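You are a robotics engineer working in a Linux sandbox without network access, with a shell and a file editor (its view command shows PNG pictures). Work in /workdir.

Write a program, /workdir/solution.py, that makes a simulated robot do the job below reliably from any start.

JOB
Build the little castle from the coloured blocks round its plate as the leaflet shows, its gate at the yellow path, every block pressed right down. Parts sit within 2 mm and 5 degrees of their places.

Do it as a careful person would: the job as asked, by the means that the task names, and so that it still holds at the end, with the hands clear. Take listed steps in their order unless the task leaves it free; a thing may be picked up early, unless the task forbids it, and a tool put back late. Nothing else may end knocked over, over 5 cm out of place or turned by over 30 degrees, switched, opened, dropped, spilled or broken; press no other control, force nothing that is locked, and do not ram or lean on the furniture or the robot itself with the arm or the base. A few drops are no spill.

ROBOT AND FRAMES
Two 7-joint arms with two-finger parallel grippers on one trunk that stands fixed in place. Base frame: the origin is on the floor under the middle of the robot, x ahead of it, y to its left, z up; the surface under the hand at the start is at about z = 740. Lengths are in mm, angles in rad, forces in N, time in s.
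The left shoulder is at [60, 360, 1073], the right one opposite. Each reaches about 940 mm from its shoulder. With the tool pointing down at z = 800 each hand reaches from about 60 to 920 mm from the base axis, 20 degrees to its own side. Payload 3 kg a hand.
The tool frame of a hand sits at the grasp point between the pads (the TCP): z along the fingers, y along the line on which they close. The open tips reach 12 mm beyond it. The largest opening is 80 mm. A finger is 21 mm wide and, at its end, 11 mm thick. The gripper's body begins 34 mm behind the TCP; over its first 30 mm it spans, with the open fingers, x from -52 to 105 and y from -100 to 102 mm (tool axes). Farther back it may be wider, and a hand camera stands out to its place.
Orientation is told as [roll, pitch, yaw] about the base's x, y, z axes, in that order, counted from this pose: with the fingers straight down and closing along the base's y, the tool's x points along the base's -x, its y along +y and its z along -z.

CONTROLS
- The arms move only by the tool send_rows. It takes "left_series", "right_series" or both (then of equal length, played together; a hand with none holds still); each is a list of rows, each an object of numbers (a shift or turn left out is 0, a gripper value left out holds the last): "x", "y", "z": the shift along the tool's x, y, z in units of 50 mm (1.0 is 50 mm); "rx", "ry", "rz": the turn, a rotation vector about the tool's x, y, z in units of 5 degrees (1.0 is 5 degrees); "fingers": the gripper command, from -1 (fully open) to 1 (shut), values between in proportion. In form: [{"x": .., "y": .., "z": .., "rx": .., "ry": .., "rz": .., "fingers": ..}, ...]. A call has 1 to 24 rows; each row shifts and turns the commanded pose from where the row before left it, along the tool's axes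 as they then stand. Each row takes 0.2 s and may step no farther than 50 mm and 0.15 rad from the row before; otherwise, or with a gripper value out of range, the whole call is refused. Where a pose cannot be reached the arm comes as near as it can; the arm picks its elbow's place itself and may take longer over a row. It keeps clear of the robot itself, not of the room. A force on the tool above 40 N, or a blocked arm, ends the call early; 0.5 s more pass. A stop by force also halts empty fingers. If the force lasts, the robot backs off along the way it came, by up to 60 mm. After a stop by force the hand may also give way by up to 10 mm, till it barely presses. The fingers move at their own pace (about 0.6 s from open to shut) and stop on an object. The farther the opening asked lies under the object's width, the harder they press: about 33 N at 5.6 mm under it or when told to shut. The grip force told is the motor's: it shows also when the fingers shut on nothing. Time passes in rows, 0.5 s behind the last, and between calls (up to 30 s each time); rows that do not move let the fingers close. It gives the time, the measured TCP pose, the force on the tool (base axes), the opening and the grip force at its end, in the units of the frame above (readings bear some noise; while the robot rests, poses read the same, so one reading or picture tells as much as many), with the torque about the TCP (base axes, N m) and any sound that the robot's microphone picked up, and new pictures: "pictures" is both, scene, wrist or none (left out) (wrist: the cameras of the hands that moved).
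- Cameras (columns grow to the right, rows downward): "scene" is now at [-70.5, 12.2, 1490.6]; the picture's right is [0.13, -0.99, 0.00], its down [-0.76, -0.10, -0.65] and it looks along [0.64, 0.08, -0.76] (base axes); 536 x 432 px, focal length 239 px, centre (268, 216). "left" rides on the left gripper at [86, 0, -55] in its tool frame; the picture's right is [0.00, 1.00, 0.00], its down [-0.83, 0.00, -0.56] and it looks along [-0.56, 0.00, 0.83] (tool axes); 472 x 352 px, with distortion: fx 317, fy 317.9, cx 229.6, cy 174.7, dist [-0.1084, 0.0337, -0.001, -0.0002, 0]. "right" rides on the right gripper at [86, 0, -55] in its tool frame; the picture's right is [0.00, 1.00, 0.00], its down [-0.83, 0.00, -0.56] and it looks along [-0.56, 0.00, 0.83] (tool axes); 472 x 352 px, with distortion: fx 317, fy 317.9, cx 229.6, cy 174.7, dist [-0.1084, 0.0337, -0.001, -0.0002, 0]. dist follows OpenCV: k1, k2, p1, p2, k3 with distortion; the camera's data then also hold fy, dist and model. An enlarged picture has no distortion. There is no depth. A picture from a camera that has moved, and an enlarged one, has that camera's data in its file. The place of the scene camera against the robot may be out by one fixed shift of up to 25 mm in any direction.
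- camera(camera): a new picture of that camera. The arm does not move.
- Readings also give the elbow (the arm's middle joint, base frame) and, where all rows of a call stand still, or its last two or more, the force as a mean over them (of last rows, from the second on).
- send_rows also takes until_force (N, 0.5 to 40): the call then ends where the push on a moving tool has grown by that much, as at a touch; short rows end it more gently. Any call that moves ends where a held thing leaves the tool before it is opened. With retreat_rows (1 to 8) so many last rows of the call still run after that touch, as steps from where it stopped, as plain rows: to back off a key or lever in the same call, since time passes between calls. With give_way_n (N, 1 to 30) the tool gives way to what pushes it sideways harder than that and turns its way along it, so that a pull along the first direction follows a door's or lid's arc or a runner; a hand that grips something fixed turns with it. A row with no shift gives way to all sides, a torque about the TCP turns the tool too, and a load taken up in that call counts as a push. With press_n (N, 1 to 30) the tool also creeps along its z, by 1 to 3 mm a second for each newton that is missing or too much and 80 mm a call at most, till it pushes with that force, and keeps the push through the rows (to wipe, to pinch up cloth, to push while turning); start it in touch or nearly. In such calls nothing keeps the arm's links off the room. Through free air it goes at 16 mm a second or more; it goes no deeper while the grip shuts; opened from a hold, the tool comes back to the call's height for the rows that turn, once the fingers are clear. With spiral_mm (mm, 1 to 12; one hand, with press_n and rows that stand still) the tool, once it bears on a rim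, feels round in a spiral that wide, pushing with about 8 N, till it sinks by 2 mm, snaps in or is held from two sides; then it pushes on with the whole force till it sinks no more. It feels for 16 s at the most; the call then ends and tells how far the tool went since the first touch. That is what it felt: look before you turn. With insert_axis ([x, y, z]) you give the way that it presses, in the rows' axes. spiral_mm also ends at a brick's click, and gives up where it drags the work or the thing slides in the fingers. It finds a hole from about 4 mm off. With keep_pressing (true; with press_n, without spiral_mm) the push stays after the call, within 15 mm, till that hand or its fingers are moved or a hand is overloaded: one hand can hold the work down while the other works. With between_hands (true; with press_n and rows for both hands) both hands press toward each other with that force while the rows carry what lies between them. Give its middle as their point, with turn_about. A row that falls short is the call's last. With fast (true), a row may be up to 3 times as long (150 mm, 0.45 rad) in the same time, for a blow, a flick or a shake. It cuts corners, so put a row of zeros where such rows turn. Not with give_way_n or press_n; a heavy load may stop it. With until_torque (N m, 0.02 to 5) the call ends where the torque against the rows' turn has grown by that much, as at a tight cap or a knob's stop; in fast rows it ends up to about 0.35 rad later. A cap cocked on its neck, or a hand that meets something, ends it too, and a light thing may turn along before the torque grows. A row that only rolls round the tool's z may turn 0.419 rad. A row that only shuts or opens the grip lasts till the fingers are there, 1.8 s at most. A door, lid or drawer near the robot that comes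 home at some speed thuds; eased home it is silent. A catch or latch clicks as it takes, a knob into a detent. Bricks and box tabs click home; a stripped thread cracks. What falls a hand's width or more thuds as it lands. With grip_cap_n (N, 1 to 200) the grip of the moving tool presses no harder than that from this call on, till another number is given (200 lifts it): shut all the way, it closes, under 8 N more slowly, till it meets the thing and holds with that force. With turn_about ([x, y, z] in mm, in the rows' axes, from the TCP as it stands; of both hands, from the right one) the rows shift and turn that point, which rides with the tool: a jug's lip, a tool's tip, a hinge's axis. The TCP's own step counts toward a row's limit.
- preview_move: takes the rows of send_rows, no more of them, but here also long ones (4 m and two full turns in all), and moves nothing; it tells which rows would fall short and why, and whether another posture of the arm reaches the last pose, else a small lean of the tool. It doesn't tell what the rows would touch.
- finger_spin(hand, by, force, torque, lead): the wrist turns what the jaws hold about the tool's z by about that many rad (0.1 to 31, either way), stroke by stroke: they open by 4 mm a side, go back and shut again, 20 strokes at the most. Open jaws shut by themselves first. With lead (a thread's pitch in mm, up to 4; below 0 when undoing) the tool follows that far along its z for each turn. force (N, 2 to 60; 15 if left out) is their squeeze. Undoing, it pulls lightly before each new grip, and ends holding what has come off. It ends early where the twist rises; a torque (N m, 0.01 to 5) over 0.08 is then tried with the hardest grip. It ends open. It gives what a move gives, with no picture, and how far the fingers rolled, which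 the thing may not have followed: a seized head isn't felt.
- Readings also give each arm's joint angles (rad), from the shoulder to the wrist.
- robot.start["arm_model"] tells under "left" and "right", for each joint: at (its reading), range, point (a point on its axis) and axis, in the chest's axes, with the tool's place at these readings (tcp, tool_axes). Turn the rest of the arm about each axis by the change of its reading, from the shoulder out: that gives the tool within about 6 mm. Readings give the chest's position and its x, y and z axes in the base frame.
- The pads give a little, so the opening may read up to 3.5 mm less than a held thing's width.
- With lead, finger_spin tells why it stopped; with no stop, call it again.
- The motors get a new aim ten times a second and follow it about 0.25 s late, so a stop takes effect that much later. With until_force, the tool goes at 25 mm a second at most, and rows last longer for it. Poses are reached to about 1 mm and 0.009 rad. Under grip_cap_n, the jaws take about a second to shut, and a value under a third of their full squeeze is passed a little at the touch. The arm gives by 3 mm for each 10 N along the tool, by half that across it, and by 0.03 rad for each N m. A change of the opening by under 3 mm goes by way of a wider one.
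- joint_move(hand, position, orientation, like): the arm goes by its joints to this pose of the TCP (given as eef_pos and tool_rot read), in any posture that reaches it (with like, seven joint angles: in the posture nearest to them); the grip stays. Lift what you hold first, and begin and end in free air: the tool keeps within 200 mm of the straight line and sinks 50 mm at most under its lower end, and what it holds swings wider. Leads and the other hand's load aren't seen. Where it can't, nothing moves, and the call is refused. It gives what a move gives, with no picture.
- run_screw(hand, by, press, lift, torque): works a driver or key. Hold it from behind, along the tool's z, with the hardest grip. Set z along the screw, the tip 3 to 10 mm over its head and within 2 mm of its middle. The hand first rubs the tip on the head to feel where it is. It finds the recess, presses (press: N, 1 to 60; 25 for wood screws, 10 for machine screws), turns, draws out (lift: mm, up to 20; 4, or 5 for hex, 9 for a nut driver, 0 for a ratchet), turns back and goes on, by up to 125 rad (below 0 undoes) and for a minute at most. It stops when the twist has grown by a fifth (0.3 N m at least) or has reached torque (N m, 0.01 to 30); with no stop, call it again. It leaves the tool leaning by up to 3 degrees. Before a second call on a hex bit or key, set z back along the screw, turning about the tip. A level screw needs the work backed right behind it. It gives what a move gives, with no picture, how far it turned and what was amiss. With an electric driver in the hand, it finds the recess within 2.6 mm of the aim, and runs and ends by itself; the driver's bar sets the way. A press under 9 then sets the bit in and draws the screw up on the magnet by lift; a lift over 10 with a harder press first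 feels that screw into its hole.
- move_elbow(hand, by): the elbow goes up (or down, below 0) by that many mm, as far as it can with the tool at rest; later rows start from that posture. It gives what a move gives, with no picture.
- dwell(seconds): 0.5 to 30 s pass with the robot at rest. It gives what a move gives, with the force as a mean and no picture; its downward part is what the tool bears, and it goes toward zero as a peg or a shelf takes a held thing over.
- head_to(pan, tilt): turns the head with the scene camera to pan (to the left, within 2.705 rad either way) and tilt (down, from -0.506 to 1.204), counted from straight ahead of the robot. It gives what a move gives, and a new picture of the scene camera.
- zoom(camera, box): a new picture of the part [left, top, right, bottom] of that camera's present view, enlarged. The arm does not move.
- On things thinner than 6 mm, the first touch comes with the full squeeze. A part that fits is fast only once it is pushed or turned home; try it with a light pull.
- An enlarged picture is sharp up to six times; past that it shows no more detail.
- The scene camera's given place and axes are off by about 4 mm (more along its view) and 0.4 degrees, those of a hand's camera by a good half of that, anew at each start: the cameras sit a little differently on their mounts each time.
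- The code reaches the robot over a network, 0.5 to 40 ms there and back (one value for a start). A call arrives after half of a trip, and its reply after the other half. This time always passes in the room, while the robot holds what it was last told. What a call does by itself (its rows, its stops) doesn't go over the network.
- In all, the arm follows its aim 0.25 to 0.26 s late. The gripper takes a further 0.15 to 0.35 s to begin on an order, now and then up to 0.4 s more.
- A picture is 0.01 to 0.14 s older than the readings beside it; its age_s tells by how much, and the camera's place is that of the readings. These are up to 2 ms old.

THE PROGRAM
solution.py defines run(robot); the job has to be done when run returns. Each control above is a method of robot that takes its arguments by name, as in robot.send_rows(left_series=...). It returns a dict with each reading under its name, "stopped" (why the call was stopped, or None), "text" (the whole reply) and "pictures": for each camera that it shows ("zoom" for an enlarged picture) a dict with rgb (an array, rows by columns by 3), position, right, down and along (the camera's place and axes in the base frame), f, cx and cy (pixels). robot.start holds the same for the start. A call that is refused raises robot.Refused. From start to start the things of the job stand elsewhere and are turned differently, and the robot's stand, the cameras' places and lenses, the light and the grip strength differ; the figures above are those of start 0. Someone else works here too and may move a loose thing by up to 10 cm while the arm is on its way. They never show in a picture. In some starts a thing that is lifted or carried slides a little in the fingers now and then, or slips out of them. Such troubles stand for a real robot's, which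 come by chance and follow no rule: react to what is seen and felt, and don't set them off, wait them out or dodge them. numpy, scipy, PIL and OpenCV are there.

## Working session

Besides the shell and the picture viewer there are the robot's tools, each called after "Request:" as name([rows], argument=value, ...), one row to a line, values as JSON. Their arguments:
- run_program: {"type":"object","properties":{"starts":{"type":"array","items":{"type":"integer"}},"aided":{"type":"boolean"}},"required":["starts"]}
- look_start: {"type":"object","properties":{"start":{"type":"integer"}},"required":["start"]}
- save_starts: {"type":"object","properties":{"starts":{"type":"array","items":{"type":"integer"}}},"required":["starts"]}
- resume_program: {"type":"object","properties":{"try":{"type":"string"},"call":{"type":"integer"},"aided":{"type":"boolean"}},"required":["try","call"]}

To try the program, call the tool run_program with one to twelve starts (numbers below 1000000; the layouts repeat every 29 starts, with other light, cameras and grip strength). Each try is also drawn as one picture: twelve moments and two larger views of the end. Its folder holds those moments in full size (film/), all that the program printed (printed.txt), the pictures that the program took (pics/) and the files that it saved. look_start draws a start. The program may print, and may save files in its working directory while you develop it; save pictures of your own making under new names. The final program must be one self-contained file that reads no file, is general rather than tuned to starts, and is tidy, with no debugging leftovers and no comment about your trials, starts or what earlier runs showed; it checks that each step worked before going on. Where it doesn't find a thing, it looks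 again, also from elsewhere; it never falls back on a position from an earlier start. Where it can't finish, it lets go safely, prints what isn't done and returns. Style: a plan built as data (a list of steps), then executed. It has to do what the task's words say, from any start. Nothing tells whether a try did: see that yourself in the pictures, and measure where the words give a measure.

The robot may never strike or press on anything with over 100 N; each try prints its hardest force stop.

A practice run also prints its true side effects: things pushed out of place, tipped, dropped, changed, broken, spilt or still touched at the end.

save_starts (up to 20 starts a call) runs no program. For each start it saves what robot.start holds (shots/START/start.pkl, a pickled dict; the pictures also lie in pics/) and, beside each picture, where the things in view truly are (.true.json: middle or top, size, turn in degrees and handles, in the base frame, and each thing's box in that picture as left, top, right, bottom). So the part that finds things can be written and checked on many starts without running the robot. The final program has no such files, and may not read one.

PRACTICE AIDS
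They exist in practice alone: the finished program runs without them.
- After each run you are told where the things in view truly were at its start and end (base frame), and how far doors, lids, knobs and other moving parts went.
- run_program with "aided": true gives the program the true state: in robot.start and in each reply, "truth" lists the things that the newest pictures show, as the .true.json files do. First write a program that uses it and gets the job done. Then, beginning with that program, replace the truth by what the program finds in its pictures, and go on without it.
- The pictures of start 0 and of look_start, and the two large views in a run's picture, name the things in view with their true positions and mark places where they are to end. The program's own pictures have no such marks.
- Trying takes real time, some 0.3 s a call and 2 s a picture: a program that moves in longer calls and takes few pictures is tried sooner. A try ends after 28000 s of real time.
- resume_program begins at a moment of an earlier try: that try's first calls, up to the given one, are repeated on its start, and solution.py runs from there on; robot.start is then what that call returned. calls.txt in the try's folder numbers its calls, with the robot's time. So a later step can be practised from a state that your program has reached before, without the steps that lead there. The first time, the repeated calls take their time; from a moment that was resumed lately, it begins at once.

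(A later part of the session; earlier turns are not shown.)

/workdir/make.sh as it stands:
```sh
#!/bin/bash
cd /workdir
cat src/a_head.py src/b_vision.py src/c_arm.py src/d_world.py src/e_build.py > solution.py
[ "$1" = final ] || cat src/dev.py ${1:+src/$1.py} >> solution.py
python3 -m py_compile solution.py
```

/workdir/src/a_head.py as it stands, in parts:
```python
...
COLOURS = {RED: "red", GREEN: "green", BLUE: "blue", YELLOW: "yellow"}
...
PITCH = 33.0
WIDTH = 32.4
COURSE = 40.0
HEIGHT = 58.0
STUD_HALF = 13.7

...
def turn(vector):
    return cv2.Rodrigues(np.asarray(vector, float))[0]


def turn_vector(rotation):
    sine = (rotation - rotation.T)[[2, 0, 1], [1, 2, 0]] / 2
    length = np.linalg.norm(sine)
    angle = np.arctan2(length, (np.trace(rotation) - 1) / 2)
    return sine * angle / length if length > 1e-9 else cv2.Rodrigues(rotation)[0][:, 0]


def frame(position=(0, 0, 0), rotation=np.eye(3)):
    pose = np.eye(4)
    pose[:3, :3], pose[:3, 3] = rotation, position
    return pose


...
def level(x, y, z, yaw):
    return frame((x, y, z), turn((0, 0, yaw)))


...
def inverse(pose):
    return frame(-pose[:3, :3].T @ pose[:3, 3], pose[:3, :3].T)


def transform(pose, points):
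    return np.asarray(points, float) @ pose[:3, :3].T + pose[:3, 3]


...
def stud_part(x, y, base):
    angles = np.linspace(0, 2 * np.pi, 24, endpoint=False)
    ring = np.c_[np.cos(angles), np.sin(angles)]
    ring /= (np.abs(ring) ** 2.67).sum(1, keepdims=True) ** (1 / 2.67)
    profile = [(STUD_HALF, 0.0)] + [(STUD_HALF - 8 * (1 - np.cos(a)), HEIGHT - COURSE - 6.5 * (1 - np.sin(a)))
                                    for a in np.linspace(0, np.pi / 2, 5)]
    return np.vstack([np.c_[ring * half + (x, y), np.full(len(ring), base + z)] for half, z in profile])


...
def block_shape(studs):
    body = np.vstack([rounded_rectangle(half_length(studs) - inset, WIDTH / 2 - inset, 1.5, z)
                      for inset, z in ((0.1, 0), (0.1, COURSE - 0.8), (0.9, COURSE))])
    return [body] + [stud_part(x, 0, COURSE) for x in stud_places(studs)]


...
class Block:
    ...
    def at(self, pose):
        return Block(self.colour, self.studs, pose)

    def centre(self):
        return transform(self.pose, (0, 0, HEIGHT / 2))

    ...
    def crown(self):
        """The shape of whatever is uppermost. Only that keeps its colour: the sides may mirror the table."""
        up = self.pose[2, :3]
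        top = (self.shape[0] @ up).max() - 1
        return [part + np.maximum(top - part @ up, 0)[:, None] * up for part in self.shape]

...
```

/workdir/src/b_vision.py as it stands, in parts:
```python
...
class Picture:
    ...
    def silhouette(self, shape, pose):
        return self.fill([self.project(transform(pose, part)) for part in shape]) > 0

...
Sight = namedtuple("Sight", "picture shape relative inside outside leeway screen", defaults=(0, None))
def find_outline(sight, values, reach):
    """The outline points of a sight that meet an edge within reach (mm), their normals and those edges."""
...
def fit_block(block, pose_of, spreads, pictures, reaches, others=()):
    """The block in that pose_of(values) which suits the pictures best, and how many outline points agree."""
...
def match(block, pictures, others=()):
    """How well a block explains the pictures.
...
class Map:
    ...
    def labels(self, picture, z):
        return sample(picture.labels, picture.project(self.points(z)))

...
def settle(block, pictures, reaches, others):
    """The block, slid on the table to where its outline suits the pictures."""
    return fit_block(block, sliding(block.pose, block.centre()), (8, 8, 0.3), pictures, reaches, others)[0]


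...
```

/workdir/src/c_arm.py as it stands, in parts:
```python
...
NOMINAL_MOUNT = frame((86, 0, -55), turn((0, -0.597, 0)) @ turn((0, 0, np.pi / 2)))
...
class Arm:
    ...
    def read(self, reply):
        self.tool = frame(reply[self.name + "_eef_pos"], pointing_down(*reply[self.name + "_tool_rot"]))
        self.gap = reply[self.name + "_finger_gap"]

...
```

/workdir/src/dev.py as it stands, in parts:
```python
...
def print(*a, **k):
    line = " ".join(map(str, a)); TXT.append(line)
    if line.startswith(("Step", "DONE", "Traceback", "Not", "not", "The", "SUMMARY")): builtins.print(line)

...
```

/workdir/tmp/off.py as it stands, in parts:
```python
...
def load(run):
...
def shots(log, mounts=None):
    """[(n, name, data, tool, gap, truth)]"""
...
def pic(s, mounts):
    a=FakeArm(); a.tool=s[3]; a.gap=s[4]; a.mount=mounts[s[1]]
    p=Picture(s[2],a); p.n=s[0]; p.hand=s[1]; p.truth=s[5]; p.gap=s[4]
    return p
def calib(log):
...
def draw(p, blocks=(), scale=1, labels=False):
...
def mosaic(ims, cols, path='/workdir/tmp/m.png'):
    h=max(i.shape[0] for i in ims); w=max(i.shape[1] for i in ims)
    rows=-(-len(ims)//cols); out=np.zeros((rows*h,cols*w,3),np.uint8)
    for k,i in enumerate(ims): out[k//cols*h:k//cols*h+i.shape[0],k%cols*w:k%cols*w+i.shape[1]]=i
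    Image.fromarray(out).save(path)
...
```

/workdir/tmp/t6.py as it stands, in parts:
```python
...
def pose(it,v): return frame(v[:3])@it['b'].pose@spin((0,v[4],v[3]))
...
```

```bash
cd /workdir; python3 - <<'E'
import re
s=open('src/a_head.py').read()
s=s.replace("WIDTH = 32.4","WIDTH = 32.1").replace("STUD_HALF = 13.7","STUD_HALF = 13.85")
s=s.replace("""    ring /= (np.abs(ring) ** 2.67).sum(1, keepdims=True) ** (1 / 2.67)
    profile = [(STUD_HALF, 0.0)] + [(STUD_HALF - 8 * (1 - np.cos(a)), HEIGHT - COURSE - 6.5 * (1 - np.sin(a)))
                                    for a in np.linspace(0, np.pi / 2, 5)]""","""    ring /= (np.abs(ring) ** 2.7).sum(1, keepdims=True) ** (1 / 2.7)
    profile = [(STUD_HALF, 0.0)] + [(STUD_HALF - 7 * (1 - np.cos(a)), 12.3 + 7 * np.sin(a))
                                    for a in np.linspace(0, np.pi / 2, 5)]""")
s=s.replace("""WIDTH / 2 - inset, 1.5, z)
                      for inset, z in ((0.1, 0), (0.1, COURSE - 0.8), (0.9, COURSE))])""","""WIDTH / 2 - inset, 2, z)
                      for inset, z in ((0, 0), (0, COURSE - 2), (2, COURSE))])""")
open('src/a_head.py','w').write(s)
E
./make.sh; cd tmp; cat > t7.py <<'E'
from off import *
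N={'one':1,'two':2,'three':3,'four':4}
import sys
rows=[]
for run in ('015_start0','015_start11'):
    log=load(run); sh=shots(log); pl,m=calib(log); print(pl[:3,3], [ (inverse(NOMINAL_MOUNT)@x)[:3,3] for x in m.values()])
    for s in sh:
        if s[4]>70 or (run=='015_start0' and s[0]>725) or s[0]>600 or 40<s[4]<44: continue
        p=pic(s,m)
        ts=[t for t in s[5] if 'stud' in t['name']]
        bl=[Block(0,N[t['name'].split('-')[0]],level(*t['centre'][:2],t['centre'][2]-29,np.radians(t['yaw']))) for t in ts]
        k=min(range(len(bl)),key=lambda k:np.linalg.norm(bl[k].centre()[:2]-s[3][:2,3])+0.2*abs(bl[k].centre()[2]-s[3][2,3]))
        b=bl[k]
        lab=p.labels[p.silhouette(b.shape,b.pose)]; b.colour=np.bincount(lab,minlength=7)[2:6].argmax()+2
        R=s[3][:3,:3]
        if s[4]>44:
            g=b.at(frame((1.5,-1,0))@b.pose)
            f=settle(g,[p],(6,3,2,1.2,1.2),bl[:k]+bl[k+1:])
            print(run[4:],s[0],'hover',COLOURS[b.colour],b.studs,R.T@(f.centre()-b.centre()),np.round(match(f,[p]),2))
        else:
            rel=inverse(s[3])@b.pose
            # nominal in-hand pose: snapped
            Rn=np.round(rel[:3,:3]); c=transform(rel,(0,0,29)); c[1]=0; c[0]+=2; c[2]=7
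            if abs(np.linalg.det(Rn)-1)>0.1 or np.abs(Rn-rel[:3,:3]).max()>0.1: continue
            load_=frame(c,Rn)@frame((0,0,-29))
            def pose_of(v): return s[3]@frame((v[0],0,v[1]),turn((0,v[2],0)))@load_
            f,a=fit_block(b,pose_of,(5,2,0.05),[p],(12,8,5,3,1.5,1,1))
            f1,a1=fit_block(b,pose_of,(5,1e-3,1e-5),[p],(8,5,3,1.5,1))
            pit=np.degrees(turn_vector((inverse(s[3])@f.pose@inverse(load_))[:3,:3])[1])
            print(run[4:],s[0],'   held',COLOURS[b.colour],b.studs,'true dz',round(transform(rel,(0,0,29))[2]-7,1),'tilt',ts[k]['tilt'],'| 3dof err',R.T@(f.centre()-b.centre()),'bottom',(R.T@(f.pose[:3,3]-b.pose[:3,3]))[0].round(1),'pitch %.1f'%pit,a,'| 1dof',R.T@(f1.centre()-b.centre()),a1)
E
python3 t7.py > v.txt; grep hover v.txt; grep -v hover v.txt
```

```text
start0 48 hover blue 3 [-0.12 -0.74  0.  ] [3690.33    1.      0.   3598.69]
start0 75 hover blue 3 [-0.24  0.2   0.  ] [3470.94    1.      0.   3253.53]
start0 99 hover red 3 [-0.16  0.25  0.  ] [3620.89    1.      0.   3444.36]
start0 130 hover red 3 [-0.01 -0.1  -0.  ] [3587.67    1.      0.   3423.85]
start0 154 hover green 1 [-0.2  -0.11  0.  ] [1677.94    1.      0.   1634.44]
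start0 180 hover green 1 [ 0.27  0.06 -0.  ] [1619.93    1.      0.   1580.66]
start0 208 hover yellow 2 [-0.72 -0.51  0.  ] [2686.24    1.      0.   2612.51]
start0 242 hover yellow 2 [ 0.75 -0.21 -0.  ] [2596.76    1.      0.   2429.73]
start0 274 hover green 2 [-0.54 -0.71  0.  ] [2674.04    1.      0.   2642.41]
start0 305 hover green 2 [ 0.37 -0.11  0.  ] [2644.64    1.      0.   2600.2 ]
start0 338 hover red 4 [ 0.41 -0.01  0.  ] [4568.55    1.      0.   4308.05]
start0 408 hover red 4 [-0.35 -0.77 -0.  ] [4558.94    1.      0.   4217.14]
start0 441 hover blue 2 [ 0.23 -0.03 -0.  ] [2637.52    1.      0.   2544.63]
start0 485 hover blue 2 [-0.33 -0.29  0.  ] [3140.72    1.      0.   3129.7 ]
start0 492 hover blue 2 [-0.57 -0.44  0.  ] [2067.98    1.      0.   1820.11]
start0 525 hover yellow 1 [-0.69 -0.11 -0.  ] [1667.18    1.      0.   1582.  ]
start0 587 hover yellow 1 [ 0.07 -0.78 -0.01] [1819.41    1.      0.   1746.28]
start11 49 hover blue 3 [ 0.51  0.73 -0.  ] [3653.28    1.      0.   3523.82]
start11 82 hover blue 3 [ 0.4   0.11 -0.  ] [3411.78    1.      0.   3239.7 ]
start11 108 hover red 3 [ 0.54  0.62 -0.  ] [3551.34    1.      0.   3357.55]
start11 138 hover red 3 [ 0.57  0.2  -0.  ] [3458.15    1.      0.   3218.15]
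start11 171 hover red 3 [-0.38 -0.38 -0.  ] [3488.69    1.      0.   3321.51]
start11 194 hover green 1 [ 0.86  0.55 -0.01] [1686.17    1.      0.   1653.03]
start11 224 hover green 1 [-0.64  0.3   0.08] [1821.42    1.      0.   1802.88]
start11 240 hover green 1 [-0.04 -0.05  0.  ] [1726.35    1.      0.   1719.23]
start11 270 hover green 1 [0.22 0.1  0.  ] [1675.69    1.      0.   1632.65]
start11 298 hover yellow 2 [ 0.4  -0.03  0.  ] [2591.52    1.      0.   2430.57]
start11 367 hover yellow 2 [ 1.3  -2.25  0.76] [2699.51    1.      0.04 2600.79]
start11 374 hover yellow 2 [-0.11  0.02  0.  ] [2633.03    1.      0.   2539.66]
start11 404 hover green 2 [ 0.41  0.14 -0.01] [2671.22    1.      0.   2620.62]
start11 438 hover green 2 [-0.54 -0.19  0.  ] [2681.38    1.      0.   2642.29]
start11 470 hover red 4 [-0.17 -0.71  0.  ] [4355.96    1.      0.   4031.64]
start11 502 hover blue 2 [0.8  0.02 0.  ] [2677.5     1.      0.21 2598.79]
start11 534 hover blue 2 [-0.16 -0.03 -0.  ] [2614.97    1.      0.   2528.45]
start11 566 hover yellow 1 [ 0.87 -0.14 -0.  ] [1691.21    1.      0.   1635.62]
[488.34  39.98 749.11] [array([-1.8 ,  0.32,  2.59]), array([-1.11, -1.7 , -1.81])]
start0 58    held blue 3 true dz -0.0 tilt 0 | 3dof err [-0.27 -0.21  0.54] bottom 0.1 pitch 0.8 97 | 1dof [ 0.07 -0.21  0.  ] 110
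start0 86    held blue 3 true dz -0.7 tilt 0 | 3dof err [ 0.53 -0.13  0.27] bottom 0.6 pitch 0.2 124 | 1dof [ 0.43 -0.13  0.7 ] 119
start0 110    held red 3 true dz 1.6 tilt 0 | 3dof err [ 0.49 -0.26 -0.21] bottom 0.5 pitch 0.2 121 | 1dof [ 0.36 -0.26 -1.58] 90
start0 141    held red 3 true dz 0.9 tilt 0 | 3dof err [ 0.11 -0.38 -0.95] bottom -0.2 pitch -0.8 109 | 1dof [ 0.02 -0.38 -0.89] 106
start0 163    held green 1 true dz 0.9 tilt 0 | 3dof err [0.98 0.43 1.96] bottom 2.3 pitch 2.7 45 | 1dof [ 3.7   0.43 -0.89] 38
start0 169    held green 1 true dz 0.6 tilt 2 | 3dof err [ 0.9  -0.27  0.68] bottom -2.0 pitch -2.4 65 | 1dof [ 1.07 -0.27 -0.62] 65
start0 189    held green 1 true dz 0.1 tilt 0 | 3dof err [-0.2  -0.13  0.  ] bottom -0.8 pitch -0.6 67 | 1dof [-0.34 -0.13 -0.07] 69
start0 219    held yellow 2 true dz 0.5 tilt 1 | 3dof err [ 0.12  0.05 -0.18] bottom 0.5 pitch 0.7 108 | 1dof [ 0.36  0.05 -0.51] 107
start0 251    held yellow 2 true dz -0.4 tilt 0 | 3dof err [0.44 0.51 1.19] bottom 0.3 pitch -0.4 70 | 1dof [1.02 0.51 0.4 ] 82
start0 284    held green 2 true dz -0.1 tilt 0 | 3dof err [-0.15  0.41  0.55] bottom 0.0 pitch 0.6 93 | 1dof [0.2  0.41 0.11] 86
start0 316    held green 2 true dz -1.4 tilt 0 | 3dof err [ 0.28 -0.11  0.77] bottom -0.2 pitch -1.1 81 | 1dof [-0.23 -0.11  1.4 ] 78
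start0 347    held red 4 true dz 0.2 tilt 0 | 3dof err [ 0.17 -0.31 -0.7 ] bottom 0.2 pitch -0.2 244 | 1dof [ 0.18 -0.31 -0.24] 256
start0 357    held red 4 true dz -0.2 tilt 1 | 3dof err [ 0.41 -0.22  0.39] bottom 0.8 pitch -2.0 259 | 1dof [ 1.26 -0.22  0.19] 75
start0 368    held red 4 true dz 0.3 tilt 1 | 3dof err [ 0.58  0.14 -0.36] bottom 0.9 pitch -2.3 258 | 1dof [ 1.5   0.14 -0.32] 71
start0 380    held red 4 true dz 0.2 tilt 1 | 3dof err [ 0.88  0.14 -0.81] bottom 0.7 pitch -3.3 223 | 1dof [ 2.04  0.14 -0.19] 70
start0 418    held red 4 true dz 0.7 tilt 0 | 3dof err [-0.25  0.04  0.12] bottom -0.2 pitch 0.2 141 | 1dof [-0.03  0.04 -0.71] 133
start0 452    held blue 2 true dz -0.6 tilt 0 | 3dof err [-0.93  0.23  1.89] bottom -0.5 pitch 1.0 59 | 1dof [0.03 0.23 0.6 ] 44
start0 502    held blue 2 true dz 0.5 tilt 0 | 3dof err [ 0.56  0.07 -0.05] bottom 0.4 pitch -0.3 97 | 1dof [ 0.7   0.07 -0.5 ] 95
start0 535    held yellow 1 true dz 0.5 tilt 0 | 3dof err [-1.5   0.16  0.54] bottom -0.8 pitch 1.3 62 | 1dof [-0.5   0.16 -0.5 ] 64
start0 546    held yellow 1 true dz -0.1 tilt 5 | 3dof err [ 0.07 -0.43  0.02] bottom -2.2 pitch 0.8 72 | 1dof [ 0.2  -0.43  0.15] 69
start0 553    held yellow 1 true dz 0.3 tilt 5 | 3dof err [-0.13  0.28 -0.84] bottom -2.6 pitch 0.3 74 | 1dof [-0.46  0.28 -0.31] 74
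start0 562    held yellow 1 true dz 0.8 tilt 5 | 3dof err [-1.04  0.15 -0.19] bottom -3.0 pitch 1.0 71 | 1dof [-0.3   0.15 -0.84] 72
[588.28 -59.81 749.1 ] [array([-1.51,  0.69,  2.08]), array([-0.62, -1.44,  1.08])]
start11 59    held blue 3 true dz 0.4 tilt 0 | 3dof err [0.64 0.39 0.45] bottom 0.5 pitch -0.0 163 | 1dof [ 0.73  0.39 -0.37] 158
start11 91    held blue 3 true dz 0.2 tilt 0 | 3dof err [ 1.32 -0.47 -0.95] bottom 0.6 pitch -1.3 94 | 1dof [ 0.76 -0.47 -0.18] 75
start11 148    held red 3 true dz -0.5 tilt 0 | 3dof err [ 1.54 -0.49 -1.66] bottom 1.1 pitch -1.1 120 | 1dof [ 0.65 -0.49  0.47] 74
start11 180    held red 3 true dz -0.5 tilt 0 | 3dof err [1.4  0.52 2.94] bottom 2.0 pitch 1.3 56 | 1dof [1.38 0.52 0.52] 51
start11 204    held green 1 true dz -0.1 tilt 1 | 3dof err [ 1.46  0.25 -0.4 ] bottom 1.0 pitch -0.8 67 | 1dof [0.84 0.25 0.1 ] 67
start11 279    held green 1 true dz -0.2 tilt 0 | 3dof err [-1.36 -0.38  1.58] bottom -1.3 pitch 0.3 57 | 1dof [-0.18 -0.38  0.2 ] 55
start11 308    held yellow 2 true dz 5.3 tilt 1 | 3dof err [ 0.36 -0.44  0.13] bottom -0.5 pitch -1.8 85 | 1dof [ 2.92 -0.44 -5.31] 29
start11 383    held yellow 2 true dz -0.9 tilt 0 | 3dof err [0.11 0.58 3.33] bottom 0.2 pitch 0.2 51 | 1dof [-0.2   0.58  0.9 ] 68
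start11 415    held green 2 true dz 0.1 tilt 1 | 3dof err [ 1.79 -0.47 -1.76] bottom 1.4 pitch -0.1 57 | 1dof [ 0.92 -0.47 -0.07] 51
start11 449    held green 2 true dz -0.6 tilt 0 | 3dof err [ 0.7  -0.21 -0.06] bottom -0.8 pitch -3.1 67 | 1dof [-0.27 -0.21  0.6 ] 71
start11 480    held red 4 true dz 0.9 tilt 0 | 3dof err [0.08 0.39 1.46] bottom 0.1 pitch -0.3 103 | 1dof [ 1.21  0.39 -0.9 ] 103
start11 512    held blue 2 true dz 0.1 tilt 0 | 3dof err [ 0.86  0.28 -0.15] bottom 0.6 pitch -0.7 58 | 1dof [ 0.81  0.28 -0.15] 57
start11 545    held blue 2 true dz 1.2 tilt 0 | 3dof err [ 0.13 -0.03  1.09] bottom -1.0 pitch -1.9 69 | 1dof [ 0.85 -0.03 -1.2 ] 44
start11 575    held yellow 1 true dz 1.3 tilt 1 | 3dof err [ 1.74 -0.64 -1.19] bottom 1.9 pitch 0.9 48 | 1dof [ 2.08 -0.64 -1.29] 46
start11 586    held yellow 1 true dz 0.9 tilt 0 | 3dof err [ 1.04 -0.14 -1.04] bottom 1.6 pitch 1.1 54 | 1dof [ 1.29 -0.14 -0.9 ] 52
start11 593    held yellow 1 true dz 1.2 tilt 0 | 3dof err [ 1.31  0.24 -0.89] bottom 1.4 pitch 0.3 60 | 1dof [ 1.6   0.24 -1.2 ] 57
```

```bash
cd /workdir/tmp; cat > t8.py <<'E'
from off import *
N={'one':1,'two':2,'three':3,'four':4}
ims=[]
for run,ns in (('015_start0',(163,452,535)),('015_start11',(180,308,383,415,575,148))):
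    log=load(run); sh=shots(log); pl,m=calib(log)
    for s in sh:
        if s[0] not in ns: continue
        p=pic(s,m)
        ts=[t for t in s[5] if 'stud' in t['name']]
        bl=[Block(0,N[t['name'].split('-')[0]],level(*t['centre'][:2],t['centre'][2]-29,np.radians(t['yaw']))) for t in ts]
        k=min(range(len(bl)),key=lambda k:np.linalg.norm(bl[k].centre()[:2]-s[3][:2,3])+0.2*abs(bl[k].centre()[2]-s[3][2,3]))
        b=bl[k]
        lab=p.labels[p.silhouette(b.shape,b.pose)]; b.colour=np.bincount(lab,minlength=7)[2:6].argmax()+2
        im=draw(p,[b],2)
        for shp,lw,c in ((b.shape,-1,(255,255,255)),(b.crown(),1,(0,255,255))):
            sg=Sight(p,shp,lambda v:inverse(p.camera)@b.pose,[b.colour],[l for l in range(6) if l!=b.colour],lw)
            for u,v in (find_outline(sg,None,2)[2]+.5)*2: cv2.circle(im,(int(u),int(v)),2,c,-1)
        ims.append(im[:,230:700][:540])
mosaic(ims,3)
E
python3 t8.py
```

```text
(no output)
```

View /workdir/tmp/m.png

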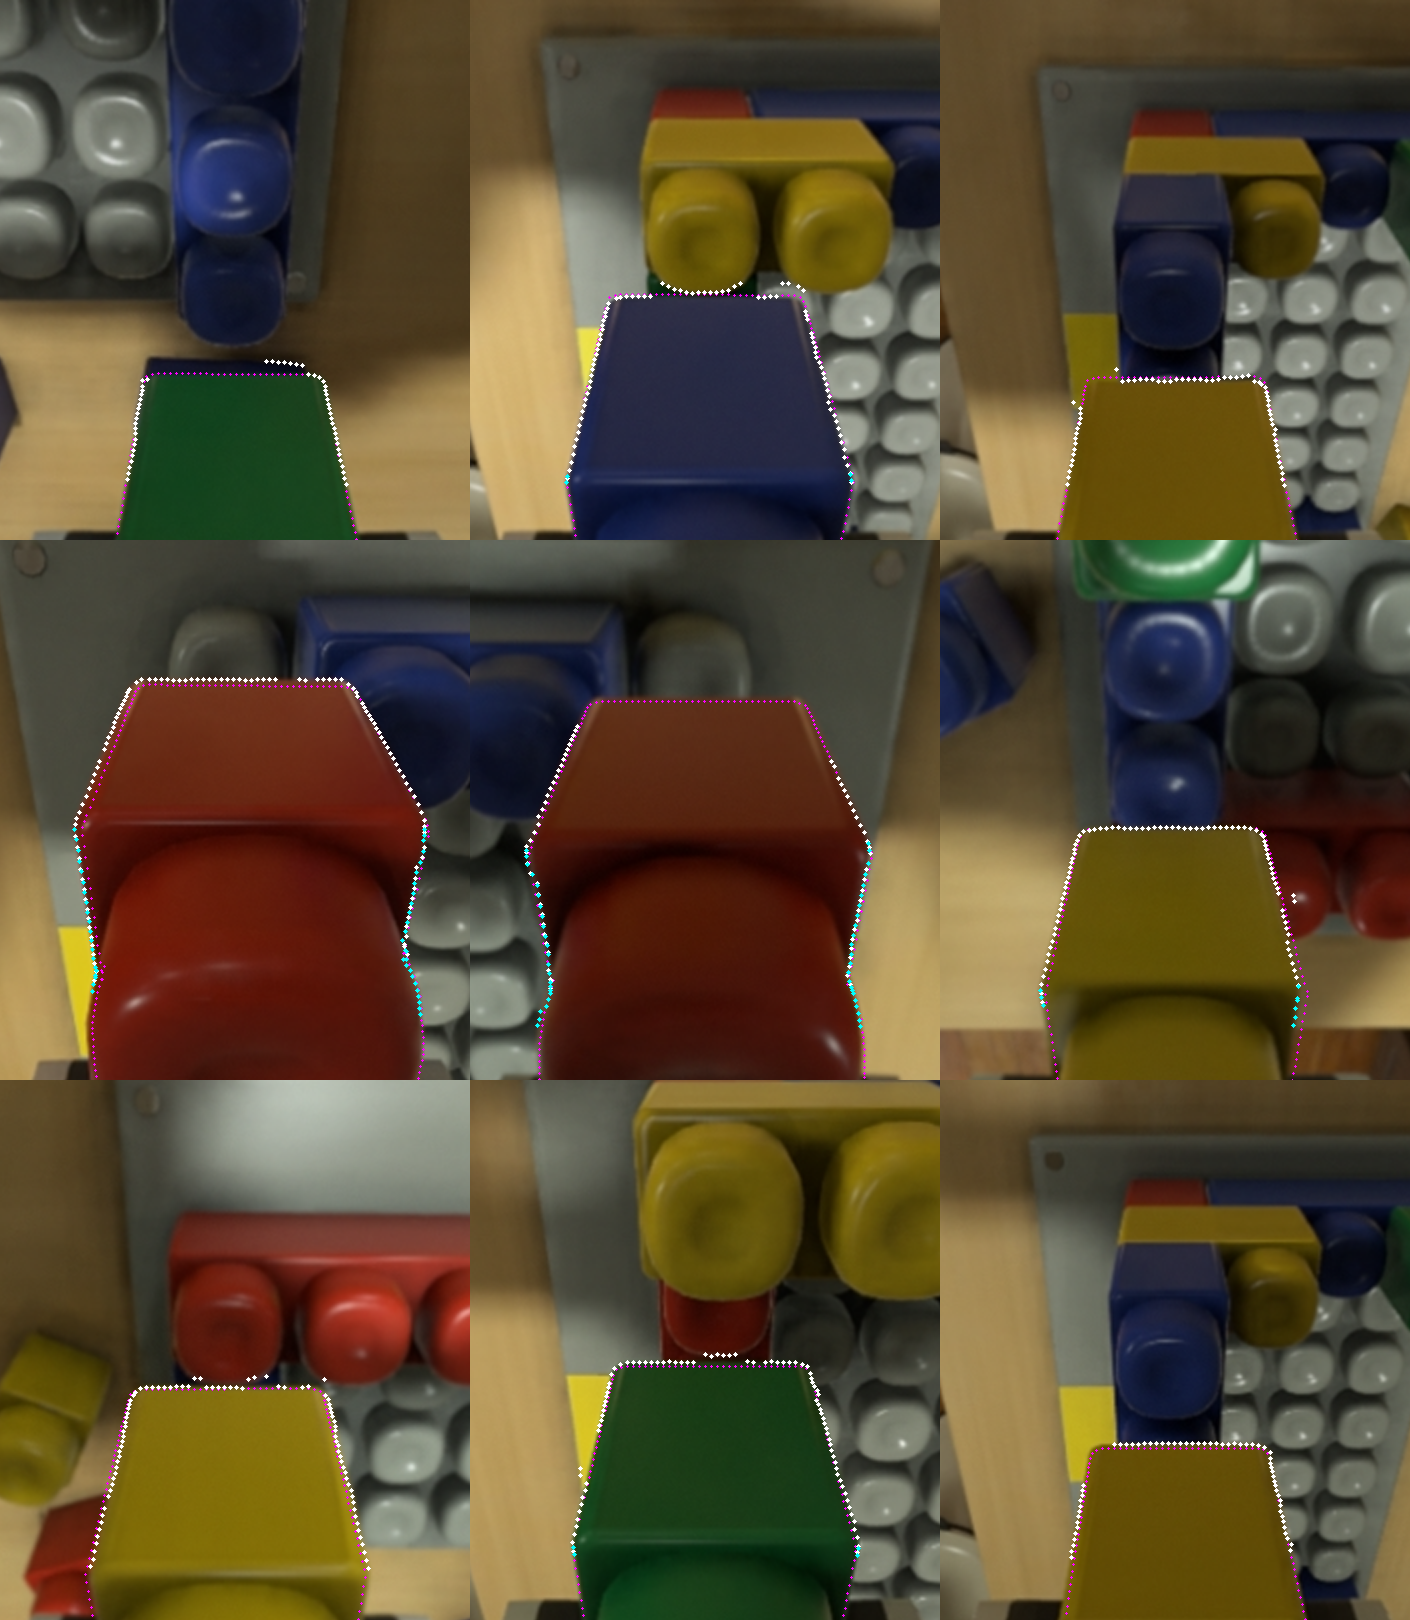

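```bash
cd /workdir/tmp; cat > t9.py <<'E'
import pickle,numpy as np
np.set_printoptions(precision=2,suppress=True,linewidth=200)
log=pickle.load(open('../runs/015_start11/log.pkl','rb'))
def show(a,b,h=None):
  for n in range(a,b):
    name,kw,r=log[n]
    if name!='send_rows': print(n,name); continue
    hh='left' if 'left_series' in kw else 'right'
    print(n,hh,'t',r['t'],len(kw[hh+'_series']),{k:v for k,v in kw.items() if 'series' not in k},np.array(r[hh+'_eef_pos']),np.array(r[hh+'_tool_rot']),'gap',r[hh+'_finger_gap'],'F',r[hh+'_force'],'el',np.round(r[hh+'_elbow']),np.array(r[hh+'_joint angles']))
show(240,252); show(598,616)
for h in('left','right'):
    print(h,[ (n,int(r[h+'_elbow'][2])) for n,(name,kw,r) in enumerate(log) if name=='send_rows' and h+'_series' in kw and abs(r[h+'_eef_pos'][0]-320)<3])
print(log[0][2]['arm_model']['left'])
E
python3 t9.py; cat ../runs/015_start11/printed.txt | tail -30
```

```text
240 camera
241 right t 465.2 2 {} [ 774.5 -161.2  820.8] [-0.    0.   -0.53] gap 56.3 F [0.7, 0.3, 0.2] el [ 356. -306. 1197.] [ 0.13  0.93  0.2   1.32 -0.2   0.92  0.9 ]
242 right t 466.2 2 {} [ 775.1 -161.7  820. ] [-0.    0.   -0.53] gap 56.3 F [-0.3, -0.5, 0.6] el [ 358. -307. 1196.] [ 0.13  0.93  0.2   1.31 -0.2   0.92  0.9 ]
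243 right t 467.1 2 {} [ 775.3 -161.9  821.7] [-0.    0.   -0.54] gap 56.3 F [-1.0, 0.1, 0.4] el [ 356. -307. 1196.] [ 0.13  0.93  0.2   1.31 -0.2   0.92  0.91]
244 right t 468.1 2 {} [ 775.3 -161.9  820.3] [-0.    0.   -0.54] gap 56.3 F [-0.3, -0.2, 0.2] el [ 356. -307. 1196.] [ 0.13  0.93  0.2   1.31 -0.2   0.92  0.91]
245 right t 470.4 9 {'until_force': 6} [ 775.2 -161.8  776.2] [-0.    0.   -0.54] gap 56.3 F [-0.1, 0.1, 0.8] el [ 365. -302. 1171.] [ 0.14  1.01  0.18  1.28 -0.21  0.87  0.91]
246 right t 471.7 1 {} [ 775.2 -161.8  776.1] [-0.    0.   -0.54] gap 31.8 F [-0.2, -0.3, 0.0] el [ 365. -302. 1171.] [ 0.14  1.01  0.18  1.28 -0.21  0.87  0.91]
247 right t 473.1 4 {} [ 775.8 -160.8  850.3] [-0.    0.   -0.54] gap 31.8 F [-1.4, 0.7, -0.1] el [ 350. -302. 1213.] [ 0.13  0.88  0.19  1.32 -0.18  0.96  0.9 ]
248 right t 475.4 7 {} [ 651.  -176.2  896.9] [ 0.   -0.01  0.  ] gap 0.0 F [-1.0, 0.0, 0.8] el [ 268. -336. 1322.] [-0.01  0.45  0.33  1.96 -0.21  0.76  0.44]
249 right t 479.5 17 {} [ 319.9 -478.5 1060.7] [ 0. -0. -0.] gap 79.5 F [0.4, -0.2, 0.3] el [-119. -299. 1338.] [-0.37 -0.87 -0.06  2.84 -0.05  1.18 -0.38]
250 left t 482.6 12 {} [ 607.6  334.1 1107. ] [-0.01  0.56 -0.01] gap 79.6 F [0.3, 0.6, -0.2] el [ 251.  292. 1330.] [ 0.62  0.46 -0.76  1.44  0.24  1.92 -0.15]
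251 camera
598 left t 1039.3 2 {} [551.3  52.6 924.4] [-0.    0.   -1.57] gap 31.9 F [0.4, 2.9, -1.0] el [ 336.  470. 1205.] [ 2.48 -1.11 -1.68  2.   -1.18  1.3  -0.31]
599 left t 1042.7 23 {'until_force': 16.0} [550.8  52.8 906.3] [-0.    0.   -1.57] gap 31.9 F [-0.1, 4.0, 2.2] el [ 340.  471. 1200.] [ 2.49 -1.12 -1.71  2.01 -1.2   1.27 -0.3 ]
600 left t 1044.0 4 {} [551.7  51.4 973.7] [-0.   -0.   -1.57] gap 31.9 F [0.5, 1.0, -0.2] el [ 326.  473. 1227.] [ 2.45 -1.05 -1.6   1.98 -1.09  1.35 -0.34]
601 left t 1046.1 6 {} [556.3 173.1 879.2] [ 0.01 -0.01 -1.57] gap 31.9 F [0.4, 0.2, -0.7] el [ 290.  552. 1196.] [ 2.17 -1.13 -1.71  2.19 -1.28  1.21 -0.44]
602 left t 1047.0 2 {} [556.5 171.8 849.9] [ 0.01 -0.01 -1.57] gap 31.9 F [-0.3, -0.6, -0.1] el [ 298.  548. 1189.] [ 2.2  -1.15 -1.78  2.19 -1.33  1.16 -0.42]
603 camera
604 left t 1048.3 3 {} [557.  170.  808.8] [ 0.01 -0.01 -1.57] gap 32.2 F [-0.6, -1.0, 21.1] el [ 312.  550. 1164.] [ 2.24 -1.2  -1.86  2.17 -1.41  1.12 -0.4 ]
605 left t 1049.3 16 {'until_force': 4} [556.8 171.7 806.6] [ 0.01 -0.01 -1.57] gap 32.1 F [0.6, -0.4, -0.4] el [ 311.  547. 1166.] [ 2.24 -1.2  -1.87  2.17 -1.41  1.12 -0.4 ]
606 left t 1050.5 1 {} [556.1 172.6 807.2] [ 0.01 -0.01 -1.57] gap 44.4 F [0.2, -0.3, 0.2] el [ 311.  546. 1167.] [ 2.24 -1.19 -1.87  2.17 -1.41  1.12 -0.4 ]
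607 left t 1051.8 4 {} [557.  173.5 881.1] [ 0.01 -0.01 -1.57] gap 44.4 F [0.0, -1.2, -0.8] el [ 290.  552. 1203.] [ 2.17 -1.11 -1.71  2.19 -1.26  1.2  -0.44]
608 left t 1057.3 24 {} [ 609.4  332.5 1108. ] [ 0.    0.55 -0.  ] gap 80.2 F [-0.2, -0.8, 0.1] el [ 279.  488. 1283.] [ 2.29 -0.8  -1.8   1.4  -0.52  2.03  0.49]
609 camera
610 left t 1059.0 5 {} [ 721.9  335.9 1098.4] [-0.01  0.26 -0.01] gap 80.2 F [-0.2, 0.0, -0.4] el [ 315.  457. 1249.] [ 2.5  -0.91 -1.89  1.12 -0.73  1.84  0.39]
611 camera
612 left t 1061.3 8 {} [ 680.2  129.  1080.7] [-0.15  0.13 -0.06] gap 80.2 F [-0.2, -0.5, -0.3] el [ 320.  436. 1257.] [ 2.55 -0.9  -1.77  1.44 -0.67  1.5   0.69]
613 camera
614 left t 1063.6 7 {} [ 612.1   76.3 1107.9] [-0.01  0.53 -0.01] gap 80.2 F [-0.4, -0.2, -0.9] el [ 357.  360. 1214.] [ 2.86 -1.1  -1.65  1.05 -0.69  2.08  0.93]
615 left t 1066.3 10 {} [ 607.6  331.9 1107.8] [ 0.    0.55 -0.  ] gap 80.2 F [-0.1, -0.1, -0.5] el [ 296.  519. 1234.] [ 2.26 -1.05 -1.54  1.38 -0.73  2.15  0.66]
left [(1, 1327), (17, 1334), (37, 1334), (79, 1337), (126, 1291), (168, 1316), (221, 1284), (258, 1266), (346, 1248), (434, 1208), (530, 1196), (623, 1165), (657, 1156)]
right [(2, 1334), (6, 1331), (28, 1337), (46, 1332), (104, 1340), (135, 1342), (191, 1341), (249, 1337), (337, 1341), (401, 1339), (499, 1339), (563, 1338), (642, 1327)]
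{'at': [0.22148, -0.10996, 0.08203, 2.34031, 0.01134, 0.91071, 0.29636], 'range': [[-2.86234, 2.86234], [-1.72788, 1.72788], [-2.86234, 2.86234], [0.10472, 3.03687], [-2.86234, 2.86234], [-0.57596, 3.12414], [-3.64774, 2.07694]], 'point': [[60.0, 360.0, 0.0], [60.0, 360.0, 0.0], [26.2, 367.6, 314.1], [104.4, 343.1, 323.1], [442.7, 239.0, 152.9], [442.7, 239.0, 152.9], [526.9, 213.3, 45.9]], 'axis': [[0.0, 0.0, -1.0], [0.2196, 0.9756, 0.0], [0.107, -0.0241, -0.994], [0.2982, 0.9545, 0.009], [-0.7557, 0.2304, 0.613], [0.2916, 0.9566, 0.0], [-0.0001, 0.0001, 1.0]], 'slides': [False, False, False, False, False, False, False], 'tcp': [526.9, 213.3, -54.1], 'tool_axes': [[-1.0, -0.0004, -0.0001], [-0.0004, 1.0, -0.0001], [0.0001, -0.0001, -1.0]]}
Step 3, red block: the fingers did not close on the block.
Step 4, green block: stopped in row 7 (right hand): the held thing left the tool; the commanded pose is now the measured one.
Step 4, yellow block: the fingers met something beside the block.
Step 8, yellow block: the block does not go onto its studs.
Step 8, yellow block: a pose is out of reach.
Step 8, yellow block: the fingers met something beside the block.
Step 8, yellow block: a pose is out of reach.
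Step 8, yellow block: a pose is out of reach.
not done Slot(step=8, colour=5, studs=1, column=0, row=0, course=3, runs='across')
DONE calls 657 sim 1138 s real 1403 s cpu 130 s
```

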